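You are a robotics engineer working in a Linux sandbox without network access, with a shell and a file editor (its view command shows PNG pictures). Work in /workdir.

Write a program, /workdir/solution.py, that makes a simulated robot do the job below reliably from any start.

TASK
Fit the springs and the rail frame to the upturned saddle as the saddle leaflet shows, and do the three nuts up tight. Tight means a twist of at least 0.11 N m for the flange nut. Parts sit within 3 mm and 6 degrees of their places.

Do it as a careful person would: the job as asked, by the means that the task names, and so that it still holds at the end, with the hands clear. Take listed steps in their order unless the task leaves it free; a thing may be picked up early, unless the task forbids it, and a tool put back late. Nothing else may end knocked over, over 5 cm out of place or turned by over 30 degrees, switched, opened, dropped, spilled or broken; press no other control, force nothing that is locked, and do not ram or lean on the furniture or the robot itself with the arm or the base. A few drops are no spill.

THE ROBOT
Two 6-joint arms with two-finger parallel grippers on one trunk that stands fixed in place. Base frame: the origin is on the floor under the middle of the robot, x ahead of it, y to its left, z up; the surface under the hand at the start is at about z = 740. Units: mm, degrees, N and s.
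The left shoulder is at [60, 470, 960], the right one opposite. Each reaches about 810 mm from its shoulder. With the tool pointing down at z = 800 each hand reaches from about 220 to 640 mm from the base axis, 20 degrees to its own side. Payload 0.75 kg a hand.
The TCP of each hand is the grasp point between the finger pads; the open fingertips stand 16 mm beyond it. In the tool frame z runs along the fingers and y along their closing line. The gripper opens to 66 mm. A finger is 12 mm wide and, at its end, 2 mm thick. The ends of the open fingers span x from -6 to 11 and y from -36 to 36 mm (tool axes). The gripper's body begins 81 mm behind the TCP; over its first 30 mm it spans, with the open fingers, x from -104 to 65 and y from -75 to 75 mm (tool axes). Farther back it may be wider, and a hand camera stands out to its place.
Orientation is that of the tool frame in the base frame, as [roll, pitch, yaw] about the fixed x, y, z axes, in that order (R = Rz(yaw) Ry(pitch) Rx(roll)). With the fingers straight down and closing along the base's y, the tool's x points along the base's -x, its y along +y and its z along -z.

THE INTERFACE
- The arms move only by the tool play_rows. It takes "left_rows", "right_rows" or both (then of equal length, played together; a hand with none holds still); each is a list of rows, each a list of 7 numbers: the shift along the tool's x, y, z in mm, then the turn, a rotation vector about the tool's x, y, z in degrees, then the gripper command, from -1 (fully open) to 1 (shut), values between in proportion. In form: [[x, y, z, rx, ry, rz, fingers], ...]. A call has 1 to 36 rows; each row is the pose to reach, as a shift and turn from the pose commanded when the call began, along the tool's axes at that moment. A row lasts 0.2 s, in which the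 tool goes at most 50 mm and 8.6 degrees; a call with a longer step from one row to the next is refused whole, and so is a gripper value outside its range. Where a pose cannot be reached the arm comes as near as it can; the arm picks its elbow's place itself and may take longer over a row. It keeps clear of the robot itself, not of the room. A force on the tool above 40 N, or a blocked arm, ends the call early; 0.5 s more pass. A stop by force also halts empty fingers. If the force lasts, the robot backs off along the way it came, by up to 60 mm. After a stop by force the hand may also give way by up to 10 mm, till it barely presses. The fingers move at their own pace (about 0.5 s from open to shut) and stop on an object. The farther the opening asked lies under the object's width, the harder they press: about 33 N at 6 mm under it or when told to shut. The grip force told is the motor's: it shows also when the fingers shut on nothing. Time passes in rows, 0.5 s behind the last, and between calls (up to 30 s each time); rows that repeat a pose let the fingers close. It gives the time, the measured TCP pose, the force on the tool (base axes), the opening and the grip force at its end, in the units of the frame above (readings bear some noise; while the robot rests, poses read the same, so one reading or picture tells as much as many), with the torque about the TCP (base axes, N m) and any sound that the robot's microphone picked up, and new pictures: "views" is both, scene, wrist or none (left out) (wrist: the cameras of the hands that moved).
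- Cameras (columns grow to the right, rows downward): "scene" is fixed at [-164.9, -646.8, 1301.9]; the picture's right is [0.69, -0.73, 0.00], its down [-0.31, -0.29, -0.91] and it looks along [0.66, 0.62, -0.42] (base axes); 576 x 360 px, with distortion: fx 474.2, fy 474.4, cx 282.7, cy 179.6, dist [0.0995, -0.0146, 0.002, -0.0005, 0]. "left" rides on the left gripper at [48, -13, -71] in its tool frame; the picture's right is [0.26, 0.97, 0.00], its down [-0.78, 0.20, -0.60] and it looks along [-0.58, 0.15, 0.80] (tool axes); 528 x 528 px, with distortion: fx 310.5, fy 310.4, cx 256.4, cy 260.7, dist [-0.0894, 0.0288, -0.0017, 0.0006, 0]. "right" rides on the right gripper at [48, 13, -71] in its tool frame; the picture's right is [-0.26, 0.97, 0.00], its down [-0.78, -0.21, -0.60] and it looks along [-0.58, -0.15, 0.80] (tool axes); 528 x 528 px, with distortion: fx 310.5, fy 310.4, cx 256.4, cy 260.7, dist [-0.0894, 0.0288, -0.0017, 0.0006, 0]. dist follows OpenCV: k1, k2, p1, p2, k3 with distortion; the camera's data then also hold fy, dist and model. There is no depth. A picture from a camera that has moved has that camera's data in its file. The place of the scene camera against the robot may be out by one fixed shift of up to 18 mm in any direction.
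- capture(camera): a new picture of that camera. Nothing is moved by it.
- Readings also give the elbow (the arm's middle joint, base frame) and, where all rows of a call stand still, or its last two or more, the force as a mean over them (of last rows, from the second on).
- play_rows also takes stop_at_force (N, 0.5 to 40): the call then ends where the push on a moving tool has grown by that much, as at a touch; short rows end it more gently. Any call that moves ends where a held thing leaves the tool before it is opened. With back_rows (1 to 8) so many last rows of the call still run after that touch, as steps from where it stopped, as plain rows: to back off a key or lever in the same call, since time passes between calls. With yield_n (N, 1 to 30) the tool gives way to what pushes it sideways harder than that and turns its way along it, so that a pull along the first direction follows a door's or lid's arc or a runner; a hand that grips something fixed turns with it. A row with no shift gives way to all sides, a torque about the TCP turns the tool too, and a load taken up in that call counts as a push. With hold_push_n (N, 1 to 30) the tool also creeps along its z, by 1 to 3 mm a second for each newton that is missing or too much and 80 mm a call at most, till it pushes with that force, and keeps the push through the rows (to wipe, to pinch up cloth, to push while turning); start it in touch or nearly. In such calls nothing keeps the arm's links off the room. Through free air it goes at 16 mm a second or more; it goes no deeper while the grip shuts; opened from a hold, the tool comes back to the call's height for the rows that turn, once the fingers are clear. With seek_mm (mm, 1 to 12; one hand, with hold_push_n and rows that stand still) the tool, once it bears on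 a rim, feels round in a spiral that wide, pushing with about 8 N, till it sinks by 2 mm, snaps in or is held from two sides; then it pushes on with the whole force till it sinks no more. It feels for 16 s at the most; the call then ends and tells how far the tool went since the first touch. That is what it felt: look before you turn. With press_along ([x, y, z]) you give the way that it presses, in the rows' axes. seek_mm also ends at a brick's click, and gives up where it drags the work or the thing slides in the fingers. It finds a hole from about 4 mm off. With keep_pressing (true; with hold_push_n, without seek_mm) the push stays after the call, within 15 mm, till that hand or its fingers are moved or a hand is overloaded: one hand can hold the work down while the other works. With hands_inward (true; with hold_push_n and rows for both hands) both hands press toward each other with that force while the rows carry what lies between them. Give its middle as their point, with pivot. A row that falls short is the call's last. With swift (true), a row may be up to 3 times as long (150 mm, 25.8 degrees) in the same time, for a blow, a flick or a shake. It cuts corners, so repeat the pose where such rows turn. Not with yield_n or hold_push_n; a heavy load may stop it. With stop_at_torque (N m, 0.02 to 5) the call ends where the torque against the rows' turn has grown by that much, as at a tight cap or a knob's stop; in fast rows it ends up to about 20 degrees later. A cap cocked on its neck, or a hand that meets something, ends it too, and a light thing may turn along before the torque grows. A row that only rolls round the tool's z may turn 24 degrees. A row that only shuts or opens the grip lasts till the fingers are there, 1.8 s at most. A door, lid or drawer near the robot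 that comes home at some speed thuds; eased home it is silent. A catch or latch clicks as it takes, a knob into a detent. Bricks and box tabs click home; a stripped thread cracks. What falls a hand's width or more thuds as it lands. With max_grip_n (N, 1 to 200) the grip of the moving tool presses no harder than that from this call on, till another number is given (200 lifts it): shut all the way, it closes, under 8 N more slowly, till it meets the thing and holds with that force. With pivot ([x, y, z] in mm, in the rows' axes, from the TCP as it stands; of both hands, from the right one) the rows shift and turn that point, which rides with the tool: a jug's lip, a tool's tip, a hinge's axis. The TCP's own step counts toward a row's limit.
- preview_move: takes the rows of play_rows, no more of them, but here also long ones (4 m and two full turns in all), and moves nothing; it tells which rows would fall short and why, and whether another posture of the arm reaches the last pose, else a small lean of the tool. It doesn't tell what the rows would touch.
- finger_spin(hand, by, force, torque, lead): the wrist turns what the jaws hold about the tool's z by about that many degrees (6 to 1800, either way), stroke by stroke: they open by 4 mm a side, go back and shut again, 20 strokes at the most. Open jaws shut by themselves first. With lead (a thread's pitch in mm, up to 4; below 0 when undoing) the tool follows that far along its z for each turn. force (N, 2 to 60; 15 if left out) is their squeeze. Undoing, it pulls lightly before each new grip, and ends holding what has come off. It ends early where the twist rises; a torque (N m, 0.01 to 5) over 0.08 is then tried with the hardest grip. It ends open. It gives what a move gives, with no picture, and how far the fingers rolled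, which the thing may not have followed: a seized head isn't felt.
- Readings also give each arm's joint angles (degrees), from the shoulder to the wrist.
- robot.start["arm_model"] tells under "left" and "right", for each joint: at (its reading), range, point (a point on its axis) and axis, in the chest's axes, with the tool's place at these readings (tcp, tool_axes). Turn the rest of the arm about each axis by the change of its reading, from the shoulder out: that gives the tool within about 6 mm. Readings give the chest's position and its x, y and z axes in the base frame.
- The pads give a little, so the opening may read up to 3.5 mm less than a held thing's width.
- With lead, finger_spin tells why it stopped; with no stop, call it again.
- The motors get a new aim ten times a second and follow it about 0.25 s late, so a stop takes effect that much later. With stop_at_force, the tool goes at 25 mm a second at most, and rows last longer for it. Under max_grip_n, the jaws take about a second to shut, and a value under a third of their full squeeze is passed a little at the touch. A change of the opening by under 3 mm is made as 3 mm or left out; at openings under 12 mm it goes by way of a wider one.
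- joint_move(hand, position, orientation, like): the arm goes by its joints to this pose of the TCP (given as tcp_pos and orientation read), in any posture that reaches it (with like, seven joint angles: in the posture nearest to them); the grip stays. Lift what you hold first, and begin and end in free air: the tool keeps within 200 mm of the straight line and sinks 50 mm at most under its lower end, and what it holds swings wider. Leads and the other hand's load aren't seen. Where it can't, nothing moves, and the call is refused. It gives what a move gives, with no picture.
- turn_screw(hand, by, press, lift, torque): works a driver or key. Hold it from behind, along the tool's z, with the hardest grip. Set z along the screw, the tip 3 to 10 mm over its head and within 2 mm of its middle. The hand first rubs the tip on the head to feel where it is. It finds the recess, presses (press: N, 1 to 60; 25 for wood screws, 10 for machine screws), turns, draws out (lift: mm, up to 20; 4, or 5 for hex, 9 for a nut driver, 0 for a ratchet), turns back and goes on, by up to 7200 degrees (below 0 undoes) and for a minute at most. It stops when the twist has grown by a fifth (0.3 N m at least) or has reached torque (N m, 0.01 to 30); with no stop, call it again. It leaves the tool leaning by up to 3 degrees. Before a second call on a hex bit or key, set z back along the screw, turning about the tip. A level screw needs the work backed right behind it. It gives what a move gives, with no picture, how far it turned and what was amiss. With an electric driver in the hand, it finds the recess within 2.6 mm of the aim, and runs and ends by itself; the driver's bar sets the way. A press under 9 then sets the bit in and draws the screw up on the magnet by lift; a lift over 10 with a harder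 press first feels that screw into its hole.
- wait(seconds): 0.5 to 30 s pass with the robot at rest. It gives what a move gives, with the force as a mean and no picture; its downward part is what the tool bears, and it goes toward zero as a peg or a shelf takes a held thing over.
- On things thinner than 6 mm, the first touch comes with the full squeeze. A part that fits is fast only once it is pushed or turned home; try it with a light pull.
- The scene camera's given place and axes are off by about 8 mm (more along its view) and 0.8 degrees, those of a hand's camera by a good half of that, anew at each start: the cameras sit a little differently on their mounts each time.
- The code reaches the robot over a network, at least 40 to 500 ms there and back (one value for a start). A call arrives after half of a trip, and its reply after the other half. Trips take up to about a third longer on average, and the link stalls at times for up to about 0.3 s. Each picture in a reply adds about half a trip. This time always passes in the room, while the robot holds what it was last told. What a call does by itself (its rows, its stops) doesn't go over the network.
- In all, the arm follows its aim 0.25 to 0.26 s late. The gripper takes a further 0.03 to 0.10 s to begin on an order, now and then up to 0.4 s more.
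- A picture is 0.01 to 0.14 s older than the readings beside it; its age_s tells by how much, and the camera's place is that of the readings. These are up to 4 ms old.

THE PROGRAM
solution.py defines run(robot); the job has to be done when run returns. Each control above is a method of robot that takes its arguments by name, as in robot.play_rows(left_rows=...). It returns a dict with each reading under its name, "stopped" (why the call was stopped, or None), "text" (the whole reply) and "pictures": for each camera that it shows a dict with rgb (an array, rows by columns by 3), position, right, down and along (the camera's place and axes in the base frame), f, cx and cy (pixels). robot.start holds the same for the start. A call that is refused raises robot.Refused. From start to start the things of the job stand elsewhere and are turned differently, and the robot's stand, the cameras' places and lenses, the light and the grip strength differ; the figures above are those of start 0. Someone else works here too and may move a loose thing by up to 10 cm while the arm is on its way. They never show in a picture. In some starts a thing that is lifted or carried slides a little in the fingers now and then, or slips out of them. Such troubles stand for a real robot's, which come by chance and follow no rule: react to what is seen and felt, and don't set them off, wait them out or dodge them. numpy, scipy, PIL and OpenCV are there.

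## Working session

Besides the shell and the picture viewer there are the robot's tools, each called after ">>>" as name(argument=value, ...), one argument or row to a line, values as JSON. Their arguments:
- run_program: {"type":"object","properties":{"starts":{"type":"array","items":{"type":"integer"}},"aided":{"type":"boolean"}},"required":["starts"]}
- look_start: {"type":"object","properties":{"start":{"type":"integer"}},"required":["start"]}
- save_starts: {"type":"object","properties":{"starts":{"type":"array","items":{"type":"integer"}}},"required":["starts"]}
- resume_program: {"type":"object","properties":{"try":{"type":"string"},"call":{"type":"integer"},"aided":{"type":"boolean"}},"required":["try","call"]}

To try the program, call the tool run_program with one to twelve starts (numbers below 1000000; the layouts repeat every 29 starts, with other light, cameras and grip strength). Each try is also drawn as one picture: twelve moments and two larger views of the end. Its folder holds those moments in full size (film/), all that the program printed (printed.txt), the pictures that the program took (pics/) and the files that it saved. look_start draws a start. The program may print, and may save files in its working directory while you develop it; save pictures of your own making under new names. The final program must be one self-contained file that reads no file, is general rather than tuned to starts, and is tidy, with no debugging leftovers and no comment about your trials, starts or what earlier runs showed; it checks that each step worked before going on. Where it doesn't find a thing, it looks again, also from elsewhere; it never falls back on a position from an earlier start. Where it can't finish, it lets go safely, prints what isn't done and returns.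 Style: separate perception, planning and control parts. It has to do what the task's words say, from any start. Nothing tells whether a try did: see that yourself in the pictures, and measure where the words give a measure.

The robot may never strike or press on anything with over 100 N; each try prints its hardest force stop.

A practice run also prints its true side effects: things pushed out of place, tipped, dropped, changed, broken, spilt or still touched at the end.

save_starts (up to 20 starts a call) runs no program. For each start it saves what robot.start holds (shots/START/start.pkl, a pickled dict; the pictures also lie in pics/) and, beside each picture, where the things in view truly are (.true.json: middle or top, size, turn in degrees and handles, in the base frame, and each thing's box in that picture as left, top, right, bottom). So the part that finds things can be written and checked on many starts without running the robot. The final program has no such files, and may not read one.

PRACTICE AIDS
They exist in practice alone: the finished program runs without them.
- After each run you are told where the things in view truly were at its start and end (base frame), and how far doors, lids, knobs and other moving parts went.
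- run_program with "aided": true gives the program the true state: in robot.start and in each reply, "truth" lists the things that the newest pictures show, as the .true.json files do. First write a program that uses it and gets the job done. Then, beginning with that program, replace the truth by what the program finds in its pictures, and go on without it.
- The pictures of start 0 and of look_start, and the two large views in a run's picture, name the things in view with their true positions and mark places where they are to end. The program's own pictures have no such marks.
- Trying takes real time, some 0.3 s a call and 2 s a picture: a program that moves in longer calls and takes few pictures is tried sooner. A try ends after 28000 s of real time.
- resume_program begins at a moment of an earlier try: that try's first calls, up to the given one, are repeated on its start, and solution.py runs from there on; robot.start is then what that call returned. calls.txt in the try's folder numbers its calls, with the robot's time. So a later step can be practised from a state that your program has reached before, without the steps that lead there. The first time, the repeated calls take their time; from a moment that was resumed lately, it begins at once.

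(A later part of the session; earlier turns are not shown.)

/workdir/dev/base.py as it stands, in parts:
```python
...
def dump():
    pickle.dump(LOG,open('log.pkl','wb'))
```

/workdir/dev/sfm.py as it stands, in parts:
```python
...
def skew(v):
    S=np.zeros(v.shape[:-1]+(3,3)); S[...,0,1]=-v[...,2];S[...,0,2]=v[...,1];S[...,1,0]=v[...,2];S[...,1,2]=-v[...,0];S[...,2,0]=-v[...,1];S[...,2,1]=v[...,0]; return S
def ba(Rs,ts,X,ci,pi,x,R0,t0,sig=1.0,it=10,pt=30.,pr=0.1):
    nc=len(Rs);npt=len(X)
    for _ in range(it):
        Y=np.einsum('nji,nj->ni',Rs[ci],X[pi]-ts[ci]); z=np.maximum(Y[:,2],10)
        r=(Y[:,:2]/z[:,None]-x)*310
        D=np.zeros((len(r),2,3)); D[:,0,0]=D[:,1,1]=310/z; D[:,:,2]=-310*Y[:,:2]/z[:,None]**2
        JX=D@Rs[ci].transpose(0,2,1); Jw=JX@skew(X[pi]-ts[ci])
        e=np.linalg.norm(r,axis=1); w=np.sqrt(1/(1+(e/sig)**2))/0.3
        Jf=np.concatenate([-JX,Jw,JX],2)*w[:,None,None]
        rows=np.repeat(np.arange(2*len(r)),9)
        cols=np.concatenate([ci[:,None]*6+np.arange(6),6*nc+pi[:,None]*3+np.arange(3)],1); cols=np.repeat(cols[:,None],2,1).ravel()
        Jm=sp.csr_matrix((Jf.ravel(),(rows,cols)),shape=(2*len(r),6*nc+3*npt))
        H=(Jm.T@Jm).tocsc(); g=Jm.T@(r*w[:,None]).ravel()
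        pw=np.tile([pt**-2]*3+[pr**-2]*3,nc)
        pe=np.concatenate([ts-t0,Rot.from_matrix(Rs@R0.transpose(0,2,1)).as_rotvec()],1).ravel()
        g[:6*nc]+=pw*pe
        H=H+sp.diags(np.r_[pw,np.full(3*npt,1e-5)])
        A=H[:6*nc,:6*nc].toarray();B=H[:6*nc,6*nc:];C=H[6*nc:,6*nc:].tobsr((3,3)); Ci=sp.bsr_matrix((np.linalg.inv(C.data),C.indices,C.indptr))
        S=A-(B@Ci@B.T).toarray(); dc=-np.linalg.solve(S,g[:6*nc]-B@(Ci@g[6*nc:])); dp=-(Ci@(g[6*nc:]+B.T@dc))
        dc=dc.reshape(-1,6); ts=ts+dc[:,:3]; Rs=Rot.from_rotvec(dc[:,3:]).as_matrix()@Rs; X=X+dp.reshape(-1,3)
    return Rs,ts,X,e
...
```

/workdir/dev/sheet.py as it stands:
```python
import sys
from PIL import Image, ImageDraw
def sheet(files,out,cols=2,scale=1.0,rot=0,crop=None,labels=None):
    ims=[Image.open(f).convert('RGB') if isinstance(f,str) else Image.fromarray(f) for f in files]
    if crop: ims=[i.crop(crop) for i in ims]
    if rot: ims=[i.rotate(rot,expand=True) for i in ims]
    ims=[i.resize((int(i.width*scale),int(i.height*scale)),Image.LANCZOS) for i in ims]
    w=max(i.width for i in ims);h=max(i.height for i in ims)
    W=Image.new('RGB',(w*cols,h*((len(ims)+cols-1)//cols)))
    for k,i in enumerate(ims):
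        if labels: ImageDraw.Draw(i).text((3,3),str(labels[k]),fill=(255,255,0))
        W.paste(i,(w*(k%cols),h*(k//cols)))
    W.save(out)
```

View /workdir/tmp/a.png

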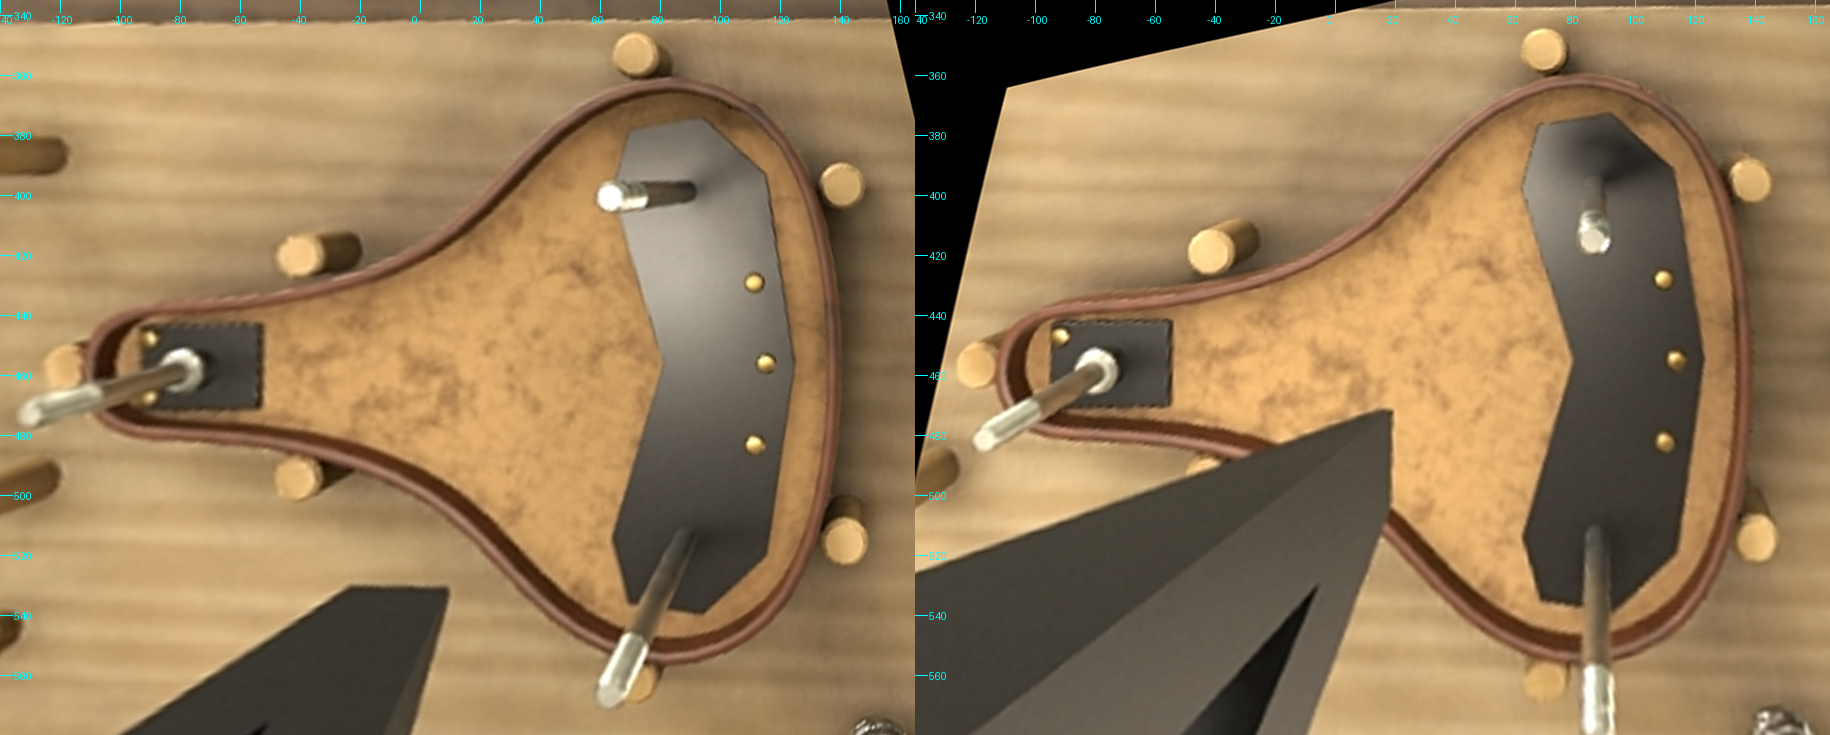

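```bash
cd /workdir; mkdir -p src; cat > src/10_geometry.py <<'E'
import cv2
import numpy as np
from scipy.interpolate import CubicSpline
from scipy.spatial.transform import Rotation


# ======================================================================================
# Geometry (mm and degrees; a pose is a 4 x 4 matrix)
# ======================================================================================

X_AXIS, Y_AXIS, Z_AXIS = np.eye(3)


def unit(v):
    v = np.asarray(v, float)
    return v / np.maximum(np.linalg.norm(v, axis=-1, keepdims=True), 1e-9)


def length(v):
    return float(np.linalg.norm(v))


def turn(rotvec):
    return cv2.Rodrigues(np.radians(np.asarray(rotvec, float)))[0]


def rotvec_of(matrix):
    return Rotation.from_matrix(matrix[:3, :3]).as_rotvec(degrees=True)


def pose(place=(0, 0, 0), rotation=None):
    matrix = np.eye(4)
    matrix[:3, 3] = place
    if rotation is not None:
        matrix[:3, :3] = rotation
    return matrix


def flat_pose(x, y, z, yaw=0.0):
    return pose((x, y, z), turn(yaw * Z_AXIS))


def inverse(matrix):
    return pose(-matrix[:3, :3].T @ matrix[:3, 3], matrix[:3, :3].T)


def carry(matrix, points):
    return np.asarray(points, float) @ matrix[:3, :3].T + matrix[:3, 3]


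def nudged(matrix, twist):
    """The pose shifted by twist[:3] and turned about its own origin by twist[3:]."""
    return pose(matrix[:3, 3] + twist[:3], turn(twist[3:]) @ matrix[:3, :3])


def twist_between(start, end):
    return np.r_[end[:3, 3] - start[:3, 3], rotvec_of(end[:3, :3] @ start[:3, :3].T)]


def shifted(matrix, shift):
    return pose(matrix[:3, 3] + shift, matrix[:3, :3])


def turned_about(matrix, point, rotvec):
    rotation = turn(rotvec)
    return pose(point + rotation @ (matrix[:3, 3] - point), rotation @ matrix[:3, :3])


def angle_between(a, b):
    return float(np.degrees(np.arctan2(length(np.cross(a, b)), np.dot(a, b))))


def swing(a, b):
    """The shortest rotation vector that takes direction a to direction b."""
    return unit(np.cross(a, b)) * angle_between(a, b)


def bearing(v):
    return float(np.degrees(np.arctan2(v[1], v[0])))


def wrapped(angle, period=360.0):
    return (angle + period / 2) % period - period / 2


def circle(count):
    angles = (np.arange(count) + 0.5) * 2 * np.pi / count
    return np.c_[np.cos(angles), np.sin(angles), np.zeros(count)]


def along(start, end, step):
    count = max(1, int(round(length(np.subtract(end, start)) / step)))
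    return start + (np.arange(count)[:, None] + 0.5) / count * np.subtract(end, start)


E
cat > src/20_solids.py <<'E'
# ======================================================================================
# Solids: each gives its outline as seen from an eye, and where rays strike it
# ======================================================================================

DARK, LIGHT, METAL, PLAIN = range(4)    # how a solid stands out from what is behind it


def grazing(points, tangents, outward, eye, rounding):
    """Outline points of a rounded edge, with the normals of their planes through the eye."""
    normals = unit(np.cross(tangents, points - eye))
    normals *= np.where(np.sum(normals * outward, 1) < 0, -1.0, 1.0)[:, None]
    return points + rounding * normals, normals


def wall_outline(base, outward, low, high, eye, rounding):
    """The outline of an upright wall: its far edge where it faces the eye, else its near one."""
    near, far = (high, low) if eye[2] > (low + high) / 2 else (low, high)
    facing = np.sum((eye - base) * outward, 1) > 0
    points = base - rounding * outward
    heights = np.where(facing, far, near)
    points[:, 2] = heights + rounding * np.sign((low + high) / 2 - heights)
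    return (*grazing(points, np.cross(Z_AXIS, outward), outward, eye, rounding), facing)


def slab_span(eye, rays, low, high):
    rise = np.where(np.abs(rays[:, 2]) < 1e-6, 1e-6, rays[:, 2])
    a, b = (low - eye[2]) / rise, (high - eye[2]) / rise
    return np.maximum(np.minimum(a, b), 0.0), np.maximum(a, b)


class Rod:
    def __init__(self, start, end, radius, look, step=2.5):
        self.start, self.end = np.array(start, float), np.array(end, float)
        self.radius, self.look = radius, look
        self.axis, self.span = unit(self.end - self.start), length(self.end - self.start)
        self.line = along(self.start, self.end, step)

    def outline(self, eye):
        side = unit(np.cross(self.axis, self.line - eye))
        normals = np.r_[side, -side]
        return np.r_[self.line, self.line] + self.radius * normals, normals

    def strike(self, eye, rays):
        offset, slant = self.start - eye, rays @ self.axis
        place = (slant * (rays @ offset) - offset @ self.axis) / np.maximum(1 - slant ** 2, 1e-6)
        nearest = offset + np.clip(place, 0, self.span)[:, None] * self.axis
        depth = np.sum(nearest * rays, 1)
        gap = np.sum(nearest ** 2, 1) - depth ** 2
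        return np.where((gap < self.radius ** 2) & (depth > 0), depth, np.inf)

    def surface(self):
        return self.line, np.full(len(self.line), self.radius)


class Disc:
    """An upright cylinder, with or without a bore. edges: which of its edges show well."""

    def __init__(self, x, y, radius, low, high, look, bore=0.0, rounding=0.0, edges=("rim",), step=2.0):
        self.centre, self.radius, self.low, self.high = np.array([x, y, 0.0]), radius, low, high
        self.look, self.bore, self.rounding, self.edges = look, bore, rounding, edges
        self.ring = circle(max(10, int(round(2 * np.pi * radius / step))))
        self.flank = Rod((x, y, low), (x, y, high), radius, look)

    def outline(self, eye):
        pieces = [(np.zeros((0, 3)), np.zeros((0, 3)))]
        if "rim" in self.edges or "top" in self.edges:
            points, normals, facing = wall_outline(self.centre + self.radius * self.ring, self.ring,
                                                   self.low, self.high, eye, self.rounding)
            keep = np.ones_like(facing) if "rim" in self.edges else ~facing
            pieces.append((points[keep], normals[keep]))
        if "flank" in self.edges and length((eye - self.centre)[:2]) > 2 * self.radius:
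            pieces.append(self.flank.outline(eye))
        if "bore" in self.edges:
            ring = circle(16)
            pieces.append(wall_outline(self.centre + self.bore * ring, -ring, self.low, self.high, eye, 0)[:2])
        return tuple(np.concatenate(column) for column in zip(*pieces))

    def strike(self, eye, rays):
        enter, leave = slab_span(eye, rays, self.low, self.high)
        offset, flat = (eye - self.centre)[:2], rays[:, :2]
        speed, lead = np.maximum(np.sum(flat ** 2, 1), 1e-9), flat @ offset

        def radius2(depth):
            return offset @ offset + 2 * lead * depth + speed * depth ** 2

        nearest = np.clip(-lead / speed, enter, np.maximum(leave, enter))
        struck = (leave > enter) & (radius2(nearest) < self.radius ** 2)
        struck &= np.maximum(radius2(enter), radius2(leave)) > self.bore ** 2
        side = (-lead - np.sqrt(np.maximum(lead ** 2 - speed * (offset @ offset - self.radius ** 2), 0))) / speed
        return np.where(struck, np.maximum(enter, side), np.inf)

    def surface(self):
        levels = np.linspace(self.low, self.high, 2 + int((self.high - self.low) / 6))
        rings = [self.centre + self.radius * self.ring[::2] + z * Z_AXIS for z in levels]
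        rings.append(self.centre + self.radius / 2 * self.ring[::3] + self.high * Z_AXIS)
        points = np.concatenate(rings)
        return points, np.zeros(len(points))


class Prism:
    """An upright prism over a polygon that is given anticlockwise."""

    def __init__(self, corners, low, high, look, rounding=0.0, edges=("rim",), step=2.5):
        self.corners = np.c_[np.array(corners, float), np.zeros(len(corners))]
        self.low, self.high, self.look, self.rounding, self.edges = low, high, look, rounding, edges
        self.sides = np.roll(self.corners, -1, 0) - self.corners
        lines = [along(a, a + side, step) for a, side in zip(self.corners, self.sides)]
        self.base = np.concatenate(lines)
        self.outward = np.repeat(unit(np.cross(self.sides, Z_AXIS)), [len(line) for line in lines], 0)

    def outline(self, eye):
        points, normals, facing = wall_outline(self.base, self.outward, self.low, self.high, eye, self.rounding)
        keep = np.full(len(points), "rim" in self.edges) | (~facing & ("top" in self.edges))
        return points[keep], normals[keep]

    def covers(self, points):
        above = self.corners[:, 1] > points[:, 1:2]
        run = self.sides[:, 0] / np.where(np.abs(self.sides[:, 1]) < 1e-9, 1e-9, self.sides[:, 1])
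        crossing = self.corners[:, 0] + (points[:, 1:2] - self.corners[:, 1]) * run > points[:, :1]
        return np.sum((above != np.roll(above, -1, 1)) & crossing, 1) % 2 == 1

    def strike(self, eye, rays):
        enter, leave = slab_span(eye, rays, self.low, self.high)
        struck = np.full(len(rays), np.inf)
        for share in (1.0, 0.5, 0.0):
            depth = enter + share * (leave - enter)
            struck = np.where((leave > enter) & self.covers(eye + depth[:, None] * rays), depth, struck)
        return struck

    def surface(self):
        points = np.r_[self.base + self.low * Z_AXIS, self.base + self.high * Z_AXIS]
        return points, np.zeros(len(points))


class Skirt:
    """The saddle's wall, whose top is a round bead along a closed curve."""

    look = DARK

    def __init__(self, half_curve, height, radius, count=200):
        half = np.array(half_curve, float)
        knots = np.r_[half, half[-2::-1] * (-1, 1)]
        steps = np.r_[0, np.cumsum(np.linalg.norm(np.diff(knots, axis=0), axis=1))]
        spline = CubicSpline(steps, knots, bc_type="periodic")
        places = np.arange(count) * steps[-1] / count
        self.line = np.c_[spline(places), np.full(count, height)]
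        self.tangents = unit(np.c_[spline(places, 1), np.zeros(count)])
        self.outward = np.cross(self.tangents, Z_AXIS)
        self.height, self.radius = height, radius
        self.outer = Prism((self.line + radius * self.outward)[::4, :2], 0, height, DARK)
        self.inner = Prism((self.line - radius * self.outward)[::4, :2], 0, height, DARK)

    def outline(self, eye):
        sight = unit(self.line - eye)
        lean = np.sum(sight * self.outward, 1)
        side = np.sign(lean)[:, None] * self.outward
        points, normals = grazing(self.line, self.tangents, side, eye, self.radius)
        keep = np.abs(lean) > 0.05
        return points[keep], normals[keep]

    def strike(self, eye, rays):
        enter, leave = slab_span(eye, rays, 0.0, self.height)
        top, foot = eye + enter[:, None] * rays, eye + leave[:, None] * rays
        floor = top + (foot - top) * 0.3
        inside = self.inner.covers(top) & self.inner.covers(floor)
        struck = (self.outer.covers(top) | self.outer.covers(floor) | self.outer.covers(foot)) & ~inside
        return np.where(struck & (leave > enter), enter, np.inf)

    def surface(self):
        return self.line, np.full(len(self.line), self.radius)


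def box(x0, x1, y0, y1):
    return [(x0, y0), (x1, y0), (x1, y1), (x0, y1)]


def mirrored(half):
    """A polygon or point set from its half at x >= 0."""
    return list(half) + [(-x, y) for x, y in half[::-1] if x > 0]


E
cat > src/30_picture.py <<'E'
# ======================================================================================
# Perception: pictures and their edges
# ======================================================================================


class Picture:
    """A hand camera's picture. Its pose (x right, y down, z along the view) is set from outside."""

    def __init__(self, data):
        self.rgb = np.asarray(data["rgb"])
        self.size = np.array(self.rgb.shape[1::-1])
        self.focal = np.array([data["f"], data.get("fy", data["f"])], float)
        self.centre = np.array([data["cx"], data["cy"]], float)
        self.dist = np.array(data.get("dist", np.zeros(5)), float)
        self.pose = np.eye(4)
        self.free = np.ones(self.rgb.shape[:2], bool)      # where the fingers are not
        red, green, blue = cv2.split(cv2.GaussianBlur(self.rgb.astype(np.float32), (0, 0), 0.6))
        self.bright = 0.45 * red + 0.55 * green
        self.warm = (red - blue) / (red + blue + 20)

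    @property
    def eye(self):
        return self.pose[:3, 3]

    def project(self, points):
        """Pixels of points; points that are not well ahead of the lens land far outside."""
        local = (np.asarray(points, float) - self.eye) @ self.pose[:3, :3]
        depth = np.maximum(local[..., 2], 1e-3)
        x, y = local[..., 0] / depth, local[..., 1] / depth
        r2 = x * x + y * y
        ahead = r2 < 2.6
        x, y, r2 = np.where(ahead, x, 0), np.where(ahead, y, 0), np.where(ahead, r2, 0)
        k1, k2, p1, p2, k3 = self.dist
        gain = 1 + r2 * (k1 + r2 * (k2 + r2 * k3))
        bent = np.stack([x * gain + 2 * p1 * x * y + p2 * (r2 + 2 * x * x),
                         y * gain + 2 * p2 * x * y + p1 * (r2 + 2 * y * y)], -1)
        return np.where(ahead[..., None], bent * self.focal + self.centre, -1e4)

    def rays(self, pixels):
        matrix = np.array([[self.focal[0], 0, self.centre[0]], [0, self.focal[1], self.centre[1]], [0, 0, 1]])
        flat = cv2.undistortPointsIter(np.asarray(pixels, float).reshape(-1, 1, 2), matrix, self.dist,
                                       None, None, (cv2.TERM_CRITERIA_COUNT, 12, 0)).reshape(-1, 2)
        return unit(np.c_[flat, np.ones(len(flat))]) @ self.pose[:3, :3].T

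    def framed(self, pixels, border=4):
        return np.all((pixels >= border) & (pixels < self.size - 1 - border), -1)

    def shows(self, pixels):
        column, row = np.moveaxis(np.clip(np.rint(pixels), 0, self.size - 1).astype(int), -1, 0)
        return self.framed(pixels) & self.free[row, column]

    @staticmethod
    def sample(layer, pixels):
        pixels = pixels.astype(np.float32)
        return cv2.remap(layer, pixels[..., 0], pixels[..., 1], cv2.INTER_LINEAR, borderMode=cv2.BORDER_REPLICATE)

    def edge_strength(self, pixels, looks):
        """Along each row of pixels (half a pixel apart, going outward): how much it looks like that edge."""
        bright, warm = self.sample(self.bright, pixels), self.sample(self.warm, pixels)
        level = cv2.blur(bright, (17, 1))[:, 1:-1] + 25
        rise, warming = (bright[:, 2:] - bright[:, :-2]) / level, 1.5 * (warm[:, 2:] - warm[:, :-2])
        metal = np.hypot(0.6 * rise, np.maximum(warming, 0)) * np.clip(0.6 + 40 * warming, 0, 1)
        return np.choose(looks[:, None], [rise, -rise, metal, np.abs(rise)])


class Edges:
    """Outline points of bodies in one picture, each with the edges found across it."""

    CANDIDATES, FAINTEST = 3, 0.02

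    def __init__(self, picture, points, normals, looks, reach):
        self.points, self.normals = points, normals
        self.pixels = picture.project(points)
        across = (picture.project(points + 0.05 * normals) - self.pixels) / 0.05
        self.scale = np.maximum(np.linalg.norm(across, axis=1), 1e-3)
        self.across = across / self.scale[:, None]
        self.offsets = self.strengths = np.zeros((0, self.CANDIDATES))
        if len(points):
            self._search(picture, looks, reach)

    def _search(self, picture, looks, reach):
        steps = np.arange(-2 * reach - 2, 2 * reach + 3) / 2
        strength = picture.edge_strength(self.pixels[:, None] + steps[:, None] * self.across[:, None], looks)
        strength = cv2.GaussianBlur(strength, (5, 1), 1.0)
        before, here, after = strength[:, :-2], strength[:, 1:-1], strength[:, 2:]
        peaks = np.where((here >= before) & (here > after) & (here > self.FAINTEST), here, 0)
        places = steps[2:-2] + 0.25 * (after - before) / np.maximum(2 * here - before - after, 1e-9)
        best = np.argsort(-peaks, axis=1)[:, :self.CANDIDATES]
        self.strengths = np.take_along_axis(peaks, best, 1)
        self.offsets = np.where(self.strengths > 0, np.take_along_axis(places, best, 1), 1e3)

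    def match(self, expected, tolerance):
        """For outlines moved by `expected` pixels: the misses to the likeliest edges, and their weights."""
        misses = self.offsets - expected[:, None]
        trust = np.minimum(self.strengths / 0.08, 1) * self.strengths / np.maximum(self.strengths[:, :1], 1e-6)
        weights = trust / (1 + (misses / tolerance) ** 2) ** 2
        best = np.argmax(weights, 1)[:, None]
        return np.take_along_axis(misses, best, 1)[:, 0], np.take_along_axis(weights, best, 1)[:, 0]

    def slopes(self, centre):
        """Pixels that the outline moves per mm of shift and per degree of turn about centre."""
        return self.scale[:, None] * np.c_[self.normals, np.radians(np.cross(self.points - centre, self.normals))]


class Body:
    """Solids that move as one."""

    def __init__(self, name, solids, where=None):
        self.name, self.solids, self.pose = name, solids, where

    def outline(self, eye):
        local = carry(inverse(self.pose), eye)
        pieces = [solid.outline(local) for solid in self.solids]
        owners = np.repeat(np.arange(len(pieces)), [len(points) for points, _ in pieces])
        points, normals = (np.concatenate(column) for column in zip(*pieces))
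        looks = np.array([solid.look for solid in self.solids])[owners]
        return carry(self.pose, points), normals @ self.pose[:3, :3].T, looks, owners

    def strikes(self, eye, rays):
        local, turned = carry(inverse(self.pose), eye), rays @ self.pose[:3, :3]
        return [(solid.look, solid.strike(local, turned)) for solid in self.solids]


def clear_outline(picture, body, others):
    """The body's outline where it is in the picture, unhidden and not before its own like."""
    points, normals, looks, owners = body.outline(picture.eye)
    keep = np.flatnonzero(picture.shows(picture.project(points)))
    if len(keep):
        depth = np.linalg.norm(points[keep] - picture.eye, axis=1)
        beside = points[keep] + normals[keep] * (0.7 + 2.5 * depth / picture.focal[0])[:, None]
        rays, clear = unit(beside - picture.eye), np.ones(len(keep), bool)
        for other in [body] + [o for o in others if o is not body]:
            for look, struck in other.strikes(picture.eye, rays):
                alike = (looks[keep] == look) & (look != LIGHT)
                clear &= (struck > depth - 0.5) & ~(alike & np.isfinite(struck))
        keep = keep[clear]
    return points[keep], normals[keep], looks[keep], keep


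E
cat > dev/load.py <<'E'
import glob,sys
def source(upto='99'):
    return ''.join(open(f).read() for f in sorted(glob.glob('/workdir/src/*.py')) if f.split('/')[-1][:2]<=upto)
def load(g,upto='99'):
    for f in sorted(glob.glob('/workdir/src/*.py')):
        if f.split('/')[-1][:2]<=upto: exec(compile(open(f).read(),f,'exec'),g)
E
cat > dev/geo.py <<'E'
import sys; sys.path.insert(0,'/workdir/dev')
import load; load.load(globals(),'30')
import pickle, sfm, scipy.sparse as sp
from sheet import sheet
np.set_printoptions(precision=2,suppress=True,linewidth=200)
G0=dict(
 rim=[-128, 11.5,-125, 19,-116.5, 22.5,-103, 24.5,-77, 27.5,-56, 33.5,-36, 44,-15, 62,6, 82.5,26.5, 95,47, 98,68, 94,88, 80,107, 60,118, 34,123.5, 126], rimz=[31,2.2],
 plate=[67, 61,49, 84,55, 87,80, 67,103, 113], platez=[20,23], nplate=[15,-118,-77,20,23],
 riv=[103,28,100,3.3,23.5, 10,-114], stud=[60,75,4,112, -98,81], peg=[108,57,63,131,39,-62,-144,8,24], sad=[0.,0.],
 cup=[21,3,14,9,0.5], cupz=[7.5,3.5], brace=[60,11,5.5,7,9,4], nut=[9,2,6.5,11,8],
 frame=[-40,-240,34], eye=[11,5.5,4,13,-27], rail=[2.8, 56,64,2, 50,54,2, 21.5,22,5, -39,5, 9,-68,-15, 4,-88,-25], tube=[-9,14.5,11.5,0,26], block=[13,26,-22,3,-1,12], post=[8,4],
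)
def build(G):
    r=G['rim']; half=[(0,r[0])]+list(zip(r[1:-1:2],r[2:-1:2]))+[(0,r[-1])]
    p=G['plate']; pl=[(0,p[0])]+list(zip(p[1:-1:2],p[2:-1:2]))+[(0,p[-1])]
    n=G['nplate']; v=G['riv']; s=G['stud']; g=G['peg']
    sad=[Skirt(half,*G['rimz']),Prism(mirrored(pl),*G['platez'],DARK),Prism(box(-n[0],n[0],n[1],n[2]),n[3],n[4],DARK)]
    sad+=[Disc(x,y,v[3],v[4]-.5,v[4],LIGHT) for x,y in mirrored([(0,v[0]),(v[1],v[2]),(v[5],v[6])])]
    sad+=[Disc(x,y,s[2],lo,hi,METAL,rounding=0.8,edges=('top','flank')) for x,y,lo,hi in [(s[0],s[1],26,s[3]),(-s[0],s[1],26,s[3]),(0,s[4],32,s[5])]]
    sad+=[Disc(0,s[4],7,23,30,METAL,edges=())]
    B=[Body('saddle',sad,flat_pose(455+G['sad'][0],15+G['sad'][1],749))]
    f=G['frame']; e=G['eye']
    pegs=[Disc(x-25,y+5,g[7],0,g[8],LIGHT,rounding=1.0,edges=('top',)) for x,y in mirrored([(g[0],g[1]),(g[2],g[3]),(g[4],g[5]),(0,g[6])])]
    pegs+=[Disc(f[0]+x,f[1]+y,G['post'][0],0,f[2]+z,DARK,edges=('flank',)) for x,y,z in [(s[0],s[1],0),(-s[0],s[1],0),(0,s[4],e[4])]]
    B.append(Body('board',[Prism(box(-150,150,-370,370),-9,0,LIGHT,edges=('top',),step=4)]+pegs,flat_pose(480,10,749)))
    c=G['cup']; cup=[Disc(0,0,c[0],0,c[1],DARK,rounding=c[4]),Disc(0,0,c[2],c[1],c[3],DARK,rounding=1.0)]
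    for x in (385,460):
        B.append(Body('cup',cup,flat_pose(x,200,749+G['cupz'][0]))); B.append(Body('cup',cup,pose((x,340,749+G['cupz'][1]+9),turn((180,0,0)))))
    b=G['brace']
    B.append(Body('brace',[Disc(x,0,b[1],0,b[5],METAL,bore=b[2],edges=('rim','bore'),rounding=.4) for x in (-b[0],b[0])]+[Prism(box(-51,51,-b[3],b[3]),0,b[5],METAL,rounding=.4)],flat_pose(550,295,749+b[4],90)))
    u=G['nut']
    for y in (-167,-229,-291):
        B.append(Body('nut',[Disc(0,0,u[0],0,u[1],DARK),Prism(circle(6)[:,:2]*u[2]/np.cos(np.pi/6),u[1],u[3],DARK,rounding=.4,edges=('top',))],flat_pose(555,y,749+u[4],NUTYAW)))
    r=G['rail']; t=G['tube']; k=G['block']; fr=[]
    for m in (1,-1):
        pts=np.array([r[1:4],r[4:7],r[7:10],[r[7],r[10],r[11]],r[12:15],r[15:18]])*(m,1,1)
        fr+=[Rod(a,b,r[0],DARK) for a,b in zip(pts[:-1],pts[1:])]
        fr+=[Disc(m*s[0],s[1],e[0],0,e[2],DARK,bore=e[1],rounding=.5,edges=('rim','bore')),Prism(box(*sorted((m*k[0],m*k[1])),k[2],k[3]),k[4],k[5],METAL,rounding=1)]
    fr+=[Disc(0,s[4],e[3],e[4],e[4]+e[2],DARK,bore=e[1],rounding=.5,edges=('rim','bore')),Disc(0,t[0],t[1],t[3],t[4],METAL,bore=t[2],edges=('rim','bore'),rounding=.4)]
    B.append(Body('frame',fr,flat_pose(480+f[0],10+f[1],749+f[2])))
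    for x,y,rr,h in [(600,357,20,60),(460,270,20,60),(600,156,12,40)]:
        B.append(Body('spring',[Disc(0,0,rr,0,h,METAL,edges=())],flat_pose(x,y,749)))
    return B
NUTYAW=0
V=pickle.load(open('/workdir/tmp/V11.pkl','rb')); P=[r['pictures'][r['side']] for r in V]
def pictures():
    masks={}
    for s in ('left','right'):
        G=np.array([p['rgb'].astype(float) for p,r in zip(P,V) if r['side']==s and r[s+'_opening']>60])
        m=(np.median(G[...,0],0)<95)&(np.median(G[...,0]-G[...,2],0)<16)
        m=cv2.morphologyEx(m.astype(np.uint8),cv2.MORPH_OPEN,np.ones((3,3))); masks[s]=cv2.dilate(m,np.ones((15,15)))==0
    out=[]
    for p,r in zip(P,V):
        q=Picture(p); q.free=masks[r['side']].copy()
        if r[r['side']+'_opening']<60: q.free[165:]=False
        out.append(q)
    return out
def overlay(q,B,s=2,reach=4,crop=None):
    im=cv2.resize(q.rgb,None,fx=s,fy=s,interpolation=cv2.INTER_CUBIC)
    for b in B:
        pts,n,lk,_=clear_outline(q,b,B); E=Edges(q,pts,n,lk,reach)
        if not len(pts): continue
        m,w=E.match(np.zeros(len(pts)),1.5)
        for uv,ww in zip(E.pixels,w): cv2.circle(im,tuple(np.rint(((uv+.5)*s-.5)*8).astype(int)),10,(0,255,0) if ww>0.2 else (255,0,255),-1,cv2.LINE_AA,3)
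    return im if crop is None else im[crop[1]*s:crop[3]*s,crop[0]*s:crop[2]*s]
E
python3 - <<'E'
import sys; sys.path.insert(0,'dev')
from geo import *
Rs,ts,X,ci,pi,x,e=pickle.load(open('tmp/sfm11.pkl','rb'))
Q=turn((0.3,1.2,-0.4)); c0=np.array([457.5,14.5,749.5])
f=lambda Y:(Y-c0)@Q.T/0.965+[455,15,749]
Rs=Q@Rs; ts=f(ts); X=f(X)
pickle.dump((Rs,ts,X,G0),open('tmp/geo0.pkl','wb'))
Ps=pictures(); B=build(G0)
for q,R,t in zip(Ps,Rs,ts): q.pose=pose(t,R)
sheet([overlay(Ps[i],B,crop=(0,0,528,400)) for i in (17,35,44,56)],'tmp/a.png',2,0.85)
E
```

```text
(no output)
```

View /workdir/tmp/a.png

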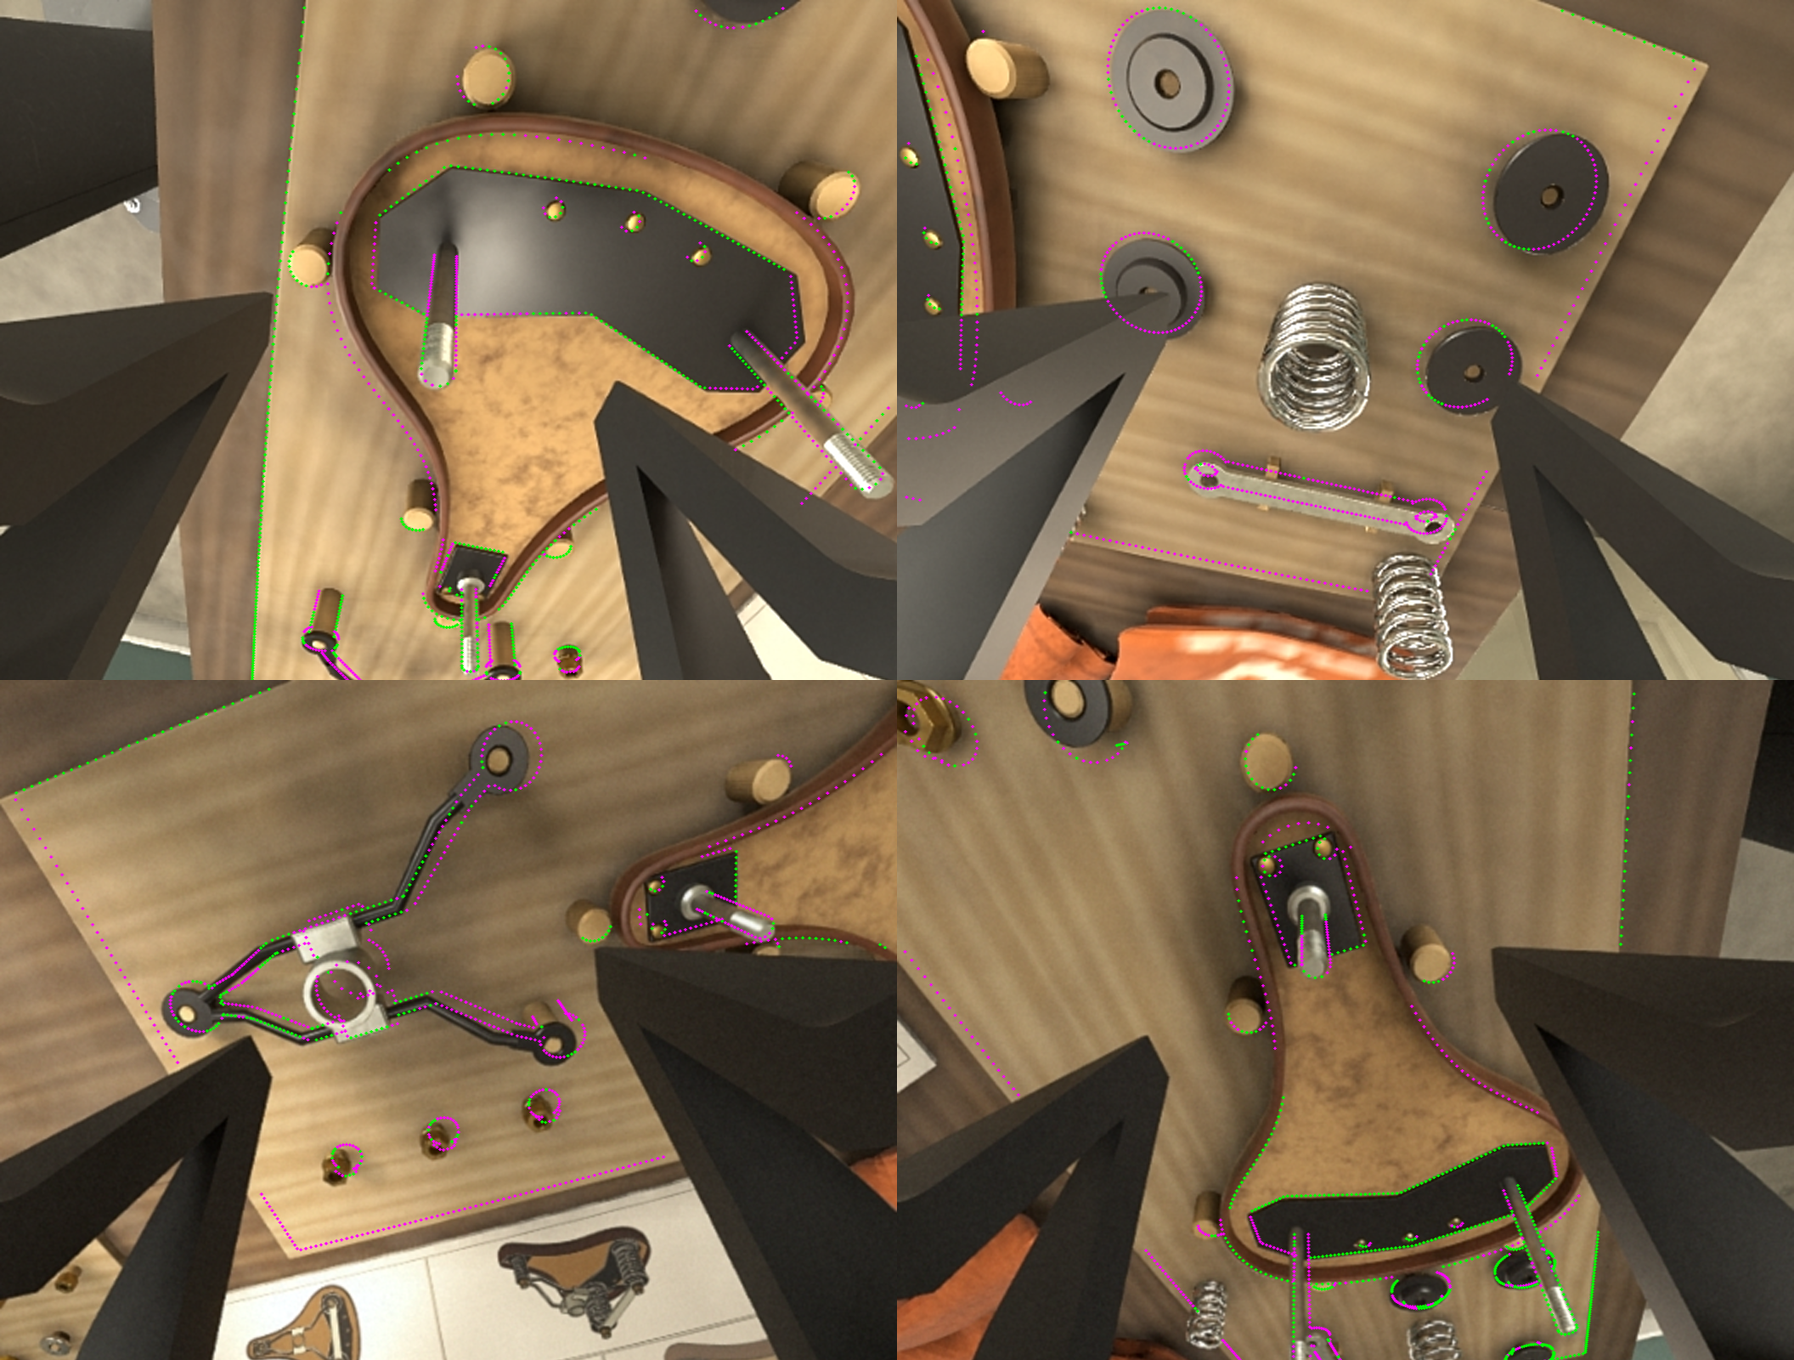

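```bash
cd /workdir; python3 - <<'E'
import re
s=open('dev/geo.py').read()
s=s.replace("m=(np.median(G[...,0],0)<95)&(np.median(G[...,0]-G[...,2],0)<16)","m=np.percentile((G[...,0]-G[...,2])/(G[...,0]+G[...,2]+20),80,axis=0)<0.13")
open('dev/geo.py','w').write(s)
E
cat > dev/geofit.py <<'E'
import sys; sys.path.insert(0,'/workdir/dev')
from geo import *
import geo, copy
from sfm import skew
_,_,_,ci,pi,x,e=pickle.load(open('tmp/sfm11.pkl','rb'))
Rs,ts,X,G=pickle.load(open(sys.argv[1],'rb'))
for k in G0: G.setdefault(k,G0[k])
G={k:list(map(float,v)) for k,v in G.items()}
exec(sys.argv[3])
keys=[(k,i) for k in G for i in range(len(G[k]))]
g0=np.array([G[k][i] for k,i in keys])
Ps=pictures(); nc=len(Ps); ng=len(keys)
for reach,tol,free in eval(sys.argv[2]):
    B=build(G); Bp=[]
    for k,i in keys if free else []:
        H=copy.deepcopy(G); H[k][i]+=1e-3; Bp.append(build(H))
    sig=lambda b: pickle.dumps([b.pose]+[{k:v for k,v in s.__dict__.items() if isinstance(v,(np.ndarray,float,int))} for s in b.solids])
    sg=[sig(b) for b in B]; aff=[[j for j,bb in enumerate(Bp) if sig(bb[bi])!=sg[bi]] for bi in range(len(B))]
    D=[]
    for c,q in enumerate(Ps):
        q.pose=pose(ts[c],Rs[c])
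        for bi,b in enumerate(B):
            if b.name=='spring': continue
            pts,n,lk,keep=clear_outline(q,b,B)
            if not len(pts): continue
            E=Edges(q,pts,n,lk,reach); full=b.outline(q.eye)[0]
            Jg=np.zeros((len(pts),ng))
            for j in aff[bi]:
                f2=Bp[j][bi].outline(q.eye)[0]
                if len(f2)!=len(full): continue
                d=((f2[keep]-pts)*n).sum(1)/1e-3; Jg[:,j]=np.where(np.abs(d)<5,d,0)*E.scale
            S=-E.slopes(q.eye); S[:,3:]*=180/np.pi
            D.append((c,b.name,E,S,Jg))
    dc=np.zeros((nc,6)); dg=np.zeros(ng); g=np.array([G[k][i] for k,i in keys])
    for it in range(5):
        Y=np.einsum('nji,nj->ni',Rs[ci],X[pi]-ts[ci]); z=np.maximum(Y[:,2],10)
        r=(Y[:,:2]/z[:,None]-x)*310
        Dm=np.zeros((len(r),2,3)); Dm[:,0,0]=Dm[:,1,1]=310/z; Dm[:,:,2]=-310*Y[:,:2]/z[:,None]**2
        JX=Dm@Rs[ci].transpose(0,2,1); Jw=JX@skew(X[pi]-ts[ci])
        e=np.linalg.norm(r,axis=1); w=1/(1+(e/1.0)**2)/0.5
        Jf=np.concatenate([-JX,Jw,JX],2)*w[:,None,None]
        cols=np.concatenate([ci[:,None]*6+np.arange(6),6*nc+pi[:,None]*3+np.arange(3)],1); cols=np.repeat(cols[:,None],2,1).ravel()
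        Jm=sp.csr_matrix((Jf.ravel(),(np.repeat(np.arange(2*len(r)),9),cols)),shape=(2*len(r),6*nc+3*len(X)))
        H=(Jm.T@Jm).tocsc()+sp.diags(np.r_[np.zeros(6*nc),np.full(3*len(X),1e-4)]); gr=Jm.T@(r*w[:,None]).ravel()
        Bm=H[:6*nc,6*nc:];C=H[6*nc:,6*nc:].tobsr((3,3)); Ci=sp.bsr_matrix((np.linalg.inv(C.data),C.indices,C.indptr))
        A=np.zeros((6*nc+ng,)*2); b=np.zeros(6*nc+ng)
        A[:6*nc,:6*nc]=H[:6*nc,:6*nc].toarray()-(Bm@Ci@Bm.T).toarray(); b[:6*nc]=-(gr[:6*nc]-Bm@(Ci@gr[6*nc:]))
        st={}
        for c,name,E,S,Jg in D:
            m,w=E.match(S@dc[c]+Jg@dg,tol); m=np.where(w>1e-6,m,0); Jx=np.c_[S,Jg]; idx=np.r_[6*c+np.arange(6),6*nc+np.arange(ng)]
            A[np.ix_(idx,idx)]+=Jx.T@(Jx*(4*w)[:,None]); b[idx]+=Jx.T@(4*w*m); st.setdefault(name,[]).append(np.c_[m,w])
        pw=1/3.**2 if free else 1e6
        A[np.arange(6*nc,6*nc+ng),np.arange(6*nc,6*nc+ng)]+=pw; b[6*nc:]-=pw*(g+dg-g0)
        A[np.arange(6*nc),np.arange(6*nc)]+=1e-2
        d=np.linalg.solve(A,b); dcs=d[:6*nc].reshape(-1,6); dc+=dcs; dg+=d[6*nc:]
        X=X-(Ci@(gr[6*nc:]+Bm.T@d[:6*nc])).reshape(-1,3)
        ts=ts+dcs[:,:3]; Rs=Rotation.from_rotvec(dcs[:,3:]).as_matrix()@Rs
    for (k,i),v in zip(keys,g+dg): G[k][i]=float(v)
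    st={k:np.concatenate(v) for k,v in st.items()}
    print(reach,tol,'sift',np.median(e).round(2),{k:(round((v[:,1]>0.2).mean(),2).item(),round(np.std(v[v[:,1]>.1,0]),2).item(),round(np.mean(v[v[:,1]>.1,0]),2).item()) for k,v in st.items()},flush=True)
for k in G: print(k,np.round(G[k],1).tolist())
pickle.dump((Rs,ts,X,G),open('tmp/geo1.pkl','wb'))
B=build(G)
for q,R,t in zip(Ps,Rs,ts): q.pose=pose(t,R)
sheet([overlay(Ps[i],B,crop=(0,0,528,400)) for i in (17,35,44,56,61,64)],'tmp/a.png',2,0.85)
E
time python3 dev/geofit.py tmp/geo0.pkl "[(12,6,0),(10,4,0),(8,4,1),(6,2,1),(4,1.2,1),(4,1,1)]" "G['frame'][1]=-243"
```

```text
12 6 sift 0.36 {'saddle': (0.84, 2.23, -0.6), 'board': (0.87, 1.52, 0.04), 'cup': (0.92, 1.45, -0.12), 'brace': (0.79, 2.2, -0.23), 'nut': (0.83, 2.77, -0.56), 'frame': (0.86, 2.25, -0.26)}
10 4 sift 0.33 {'saddle': (0.78, 1.64, -0.45), 'board': (0.86, 1.11, -0.05), 'cup': (0.92, 1.05, 0.12), 'brace': (0.88, 1.37, 0.11), 'nut': (0.83, 2.02, -0.06), 'frame': (0.83, 1.77, -0.18)}
8 4 sift 0.26 {'saddle': (0.83, 1.21, -0.07), 'board': (0.87, 0.83, -0.02), 'cup': (0.93, 0.92, 0.03), 'brace': (0.89, 1.0, 0.07), 'nut': (0.86, 1.6, 0.09), 'frame': (0.85, 1.18, 0.04)}
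6 2 sift 0.26 {'saddle': (0.78, 0.7, -0.03), 'board': (0.84, 0.49, -0.01), 'cup': (0.89, 0.54, 0.02), 'brace': (0.87, 0.53, 0.1), 'nut': (0.8, 0.95, 0.12), 'frame': (0.81, 0.62, 0.07)}
4 1.2 sift 0.25 {'saddle': (0.71, 0.49, -0.02), 'board': (0.82, 0.34, -0.01), 'cup': (0.86, 0.43, 0.05), 'brace': (0.85, 0.41, 0.09), 'nut': (0.75, 0.47, 0.06), 'frame': (0.78, 0.44, 0.02)}
4 1 sift 0.25 {'saddle': (0.69, 0.42, -0.02), 'board': (0.81, 0.31, -0.01), 'cup': (0.79, 0.49, 0.05), 'brace': (0.84, 0.38, 0.08), 'nut': (0.73, 0.43, 0.01), 'frame': (0.77, 0.39, 0.02)}
rim [-126.7, 16.7, -117.7, 10.4, -125.9, 11.0, -135.2, 22.5, -81.2, 25.0, -59.5, 31.2, -35.4, 43.0, -10.1, 57.0, 7.3, 78.2, 28.4, 91.6, 48.0, 97.1, 66.5, 93.9, 88.1, 80.0, 107.8, 59.6, 118.7, 34.3, 124.9, 127.2]
rimz [28.4, 2.4]
plate [67.8, 60.1, 49.8, 82.0, 55.8, 86.1, 81.9, 66.0, 103.9, 113.9]
platez [21.3, 23.4]
nplate [15.0, -114.1, -72.2, 21.6, 22.8]
riv [103.8, 28.0, 99.8, 2.7, 24.8, 10.1, -110.1]
stud [59.9, 75.9, 4.0, 112.3, -94.2, 82.0]
peg [108.4, 57.0, 61.7, 130.0, 38.6, -59.2, -139.8, 7.2, 24.6]
sad [0.1, -0.9]
cup [21.1, -4.1, 20.9, -0.2, -0.6]
cupz [12.9, 0.8]
brace [60.0, 10.9, 4.7, 8.0, 13.0, 1.1]
nut [7.3, 17.4, 3.6, 18.9, 1.5]
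frame [-40.0, -240.9, 35.5]
eye [11.1, 5.5, 3.2, 13.1, -26.6]
rail [3.0, 56.5, 63.6, 1.3, 46.4, 47.4, 3.0, 21.0, 23.7, 2.9, -36.3, 2.6, 9.6, -67.1, -23.2, 3.4, -87.7, -22.3]
tube [-7.1, 14.4, 11.3, 1.6, 25.3]
block [13.4, 25.2, -19.0, 4.4, 9.2, 11.4]
post [8.0, 4.0]
real	0m52.395s
user	0m57.265s
sys	0m0.821s
```

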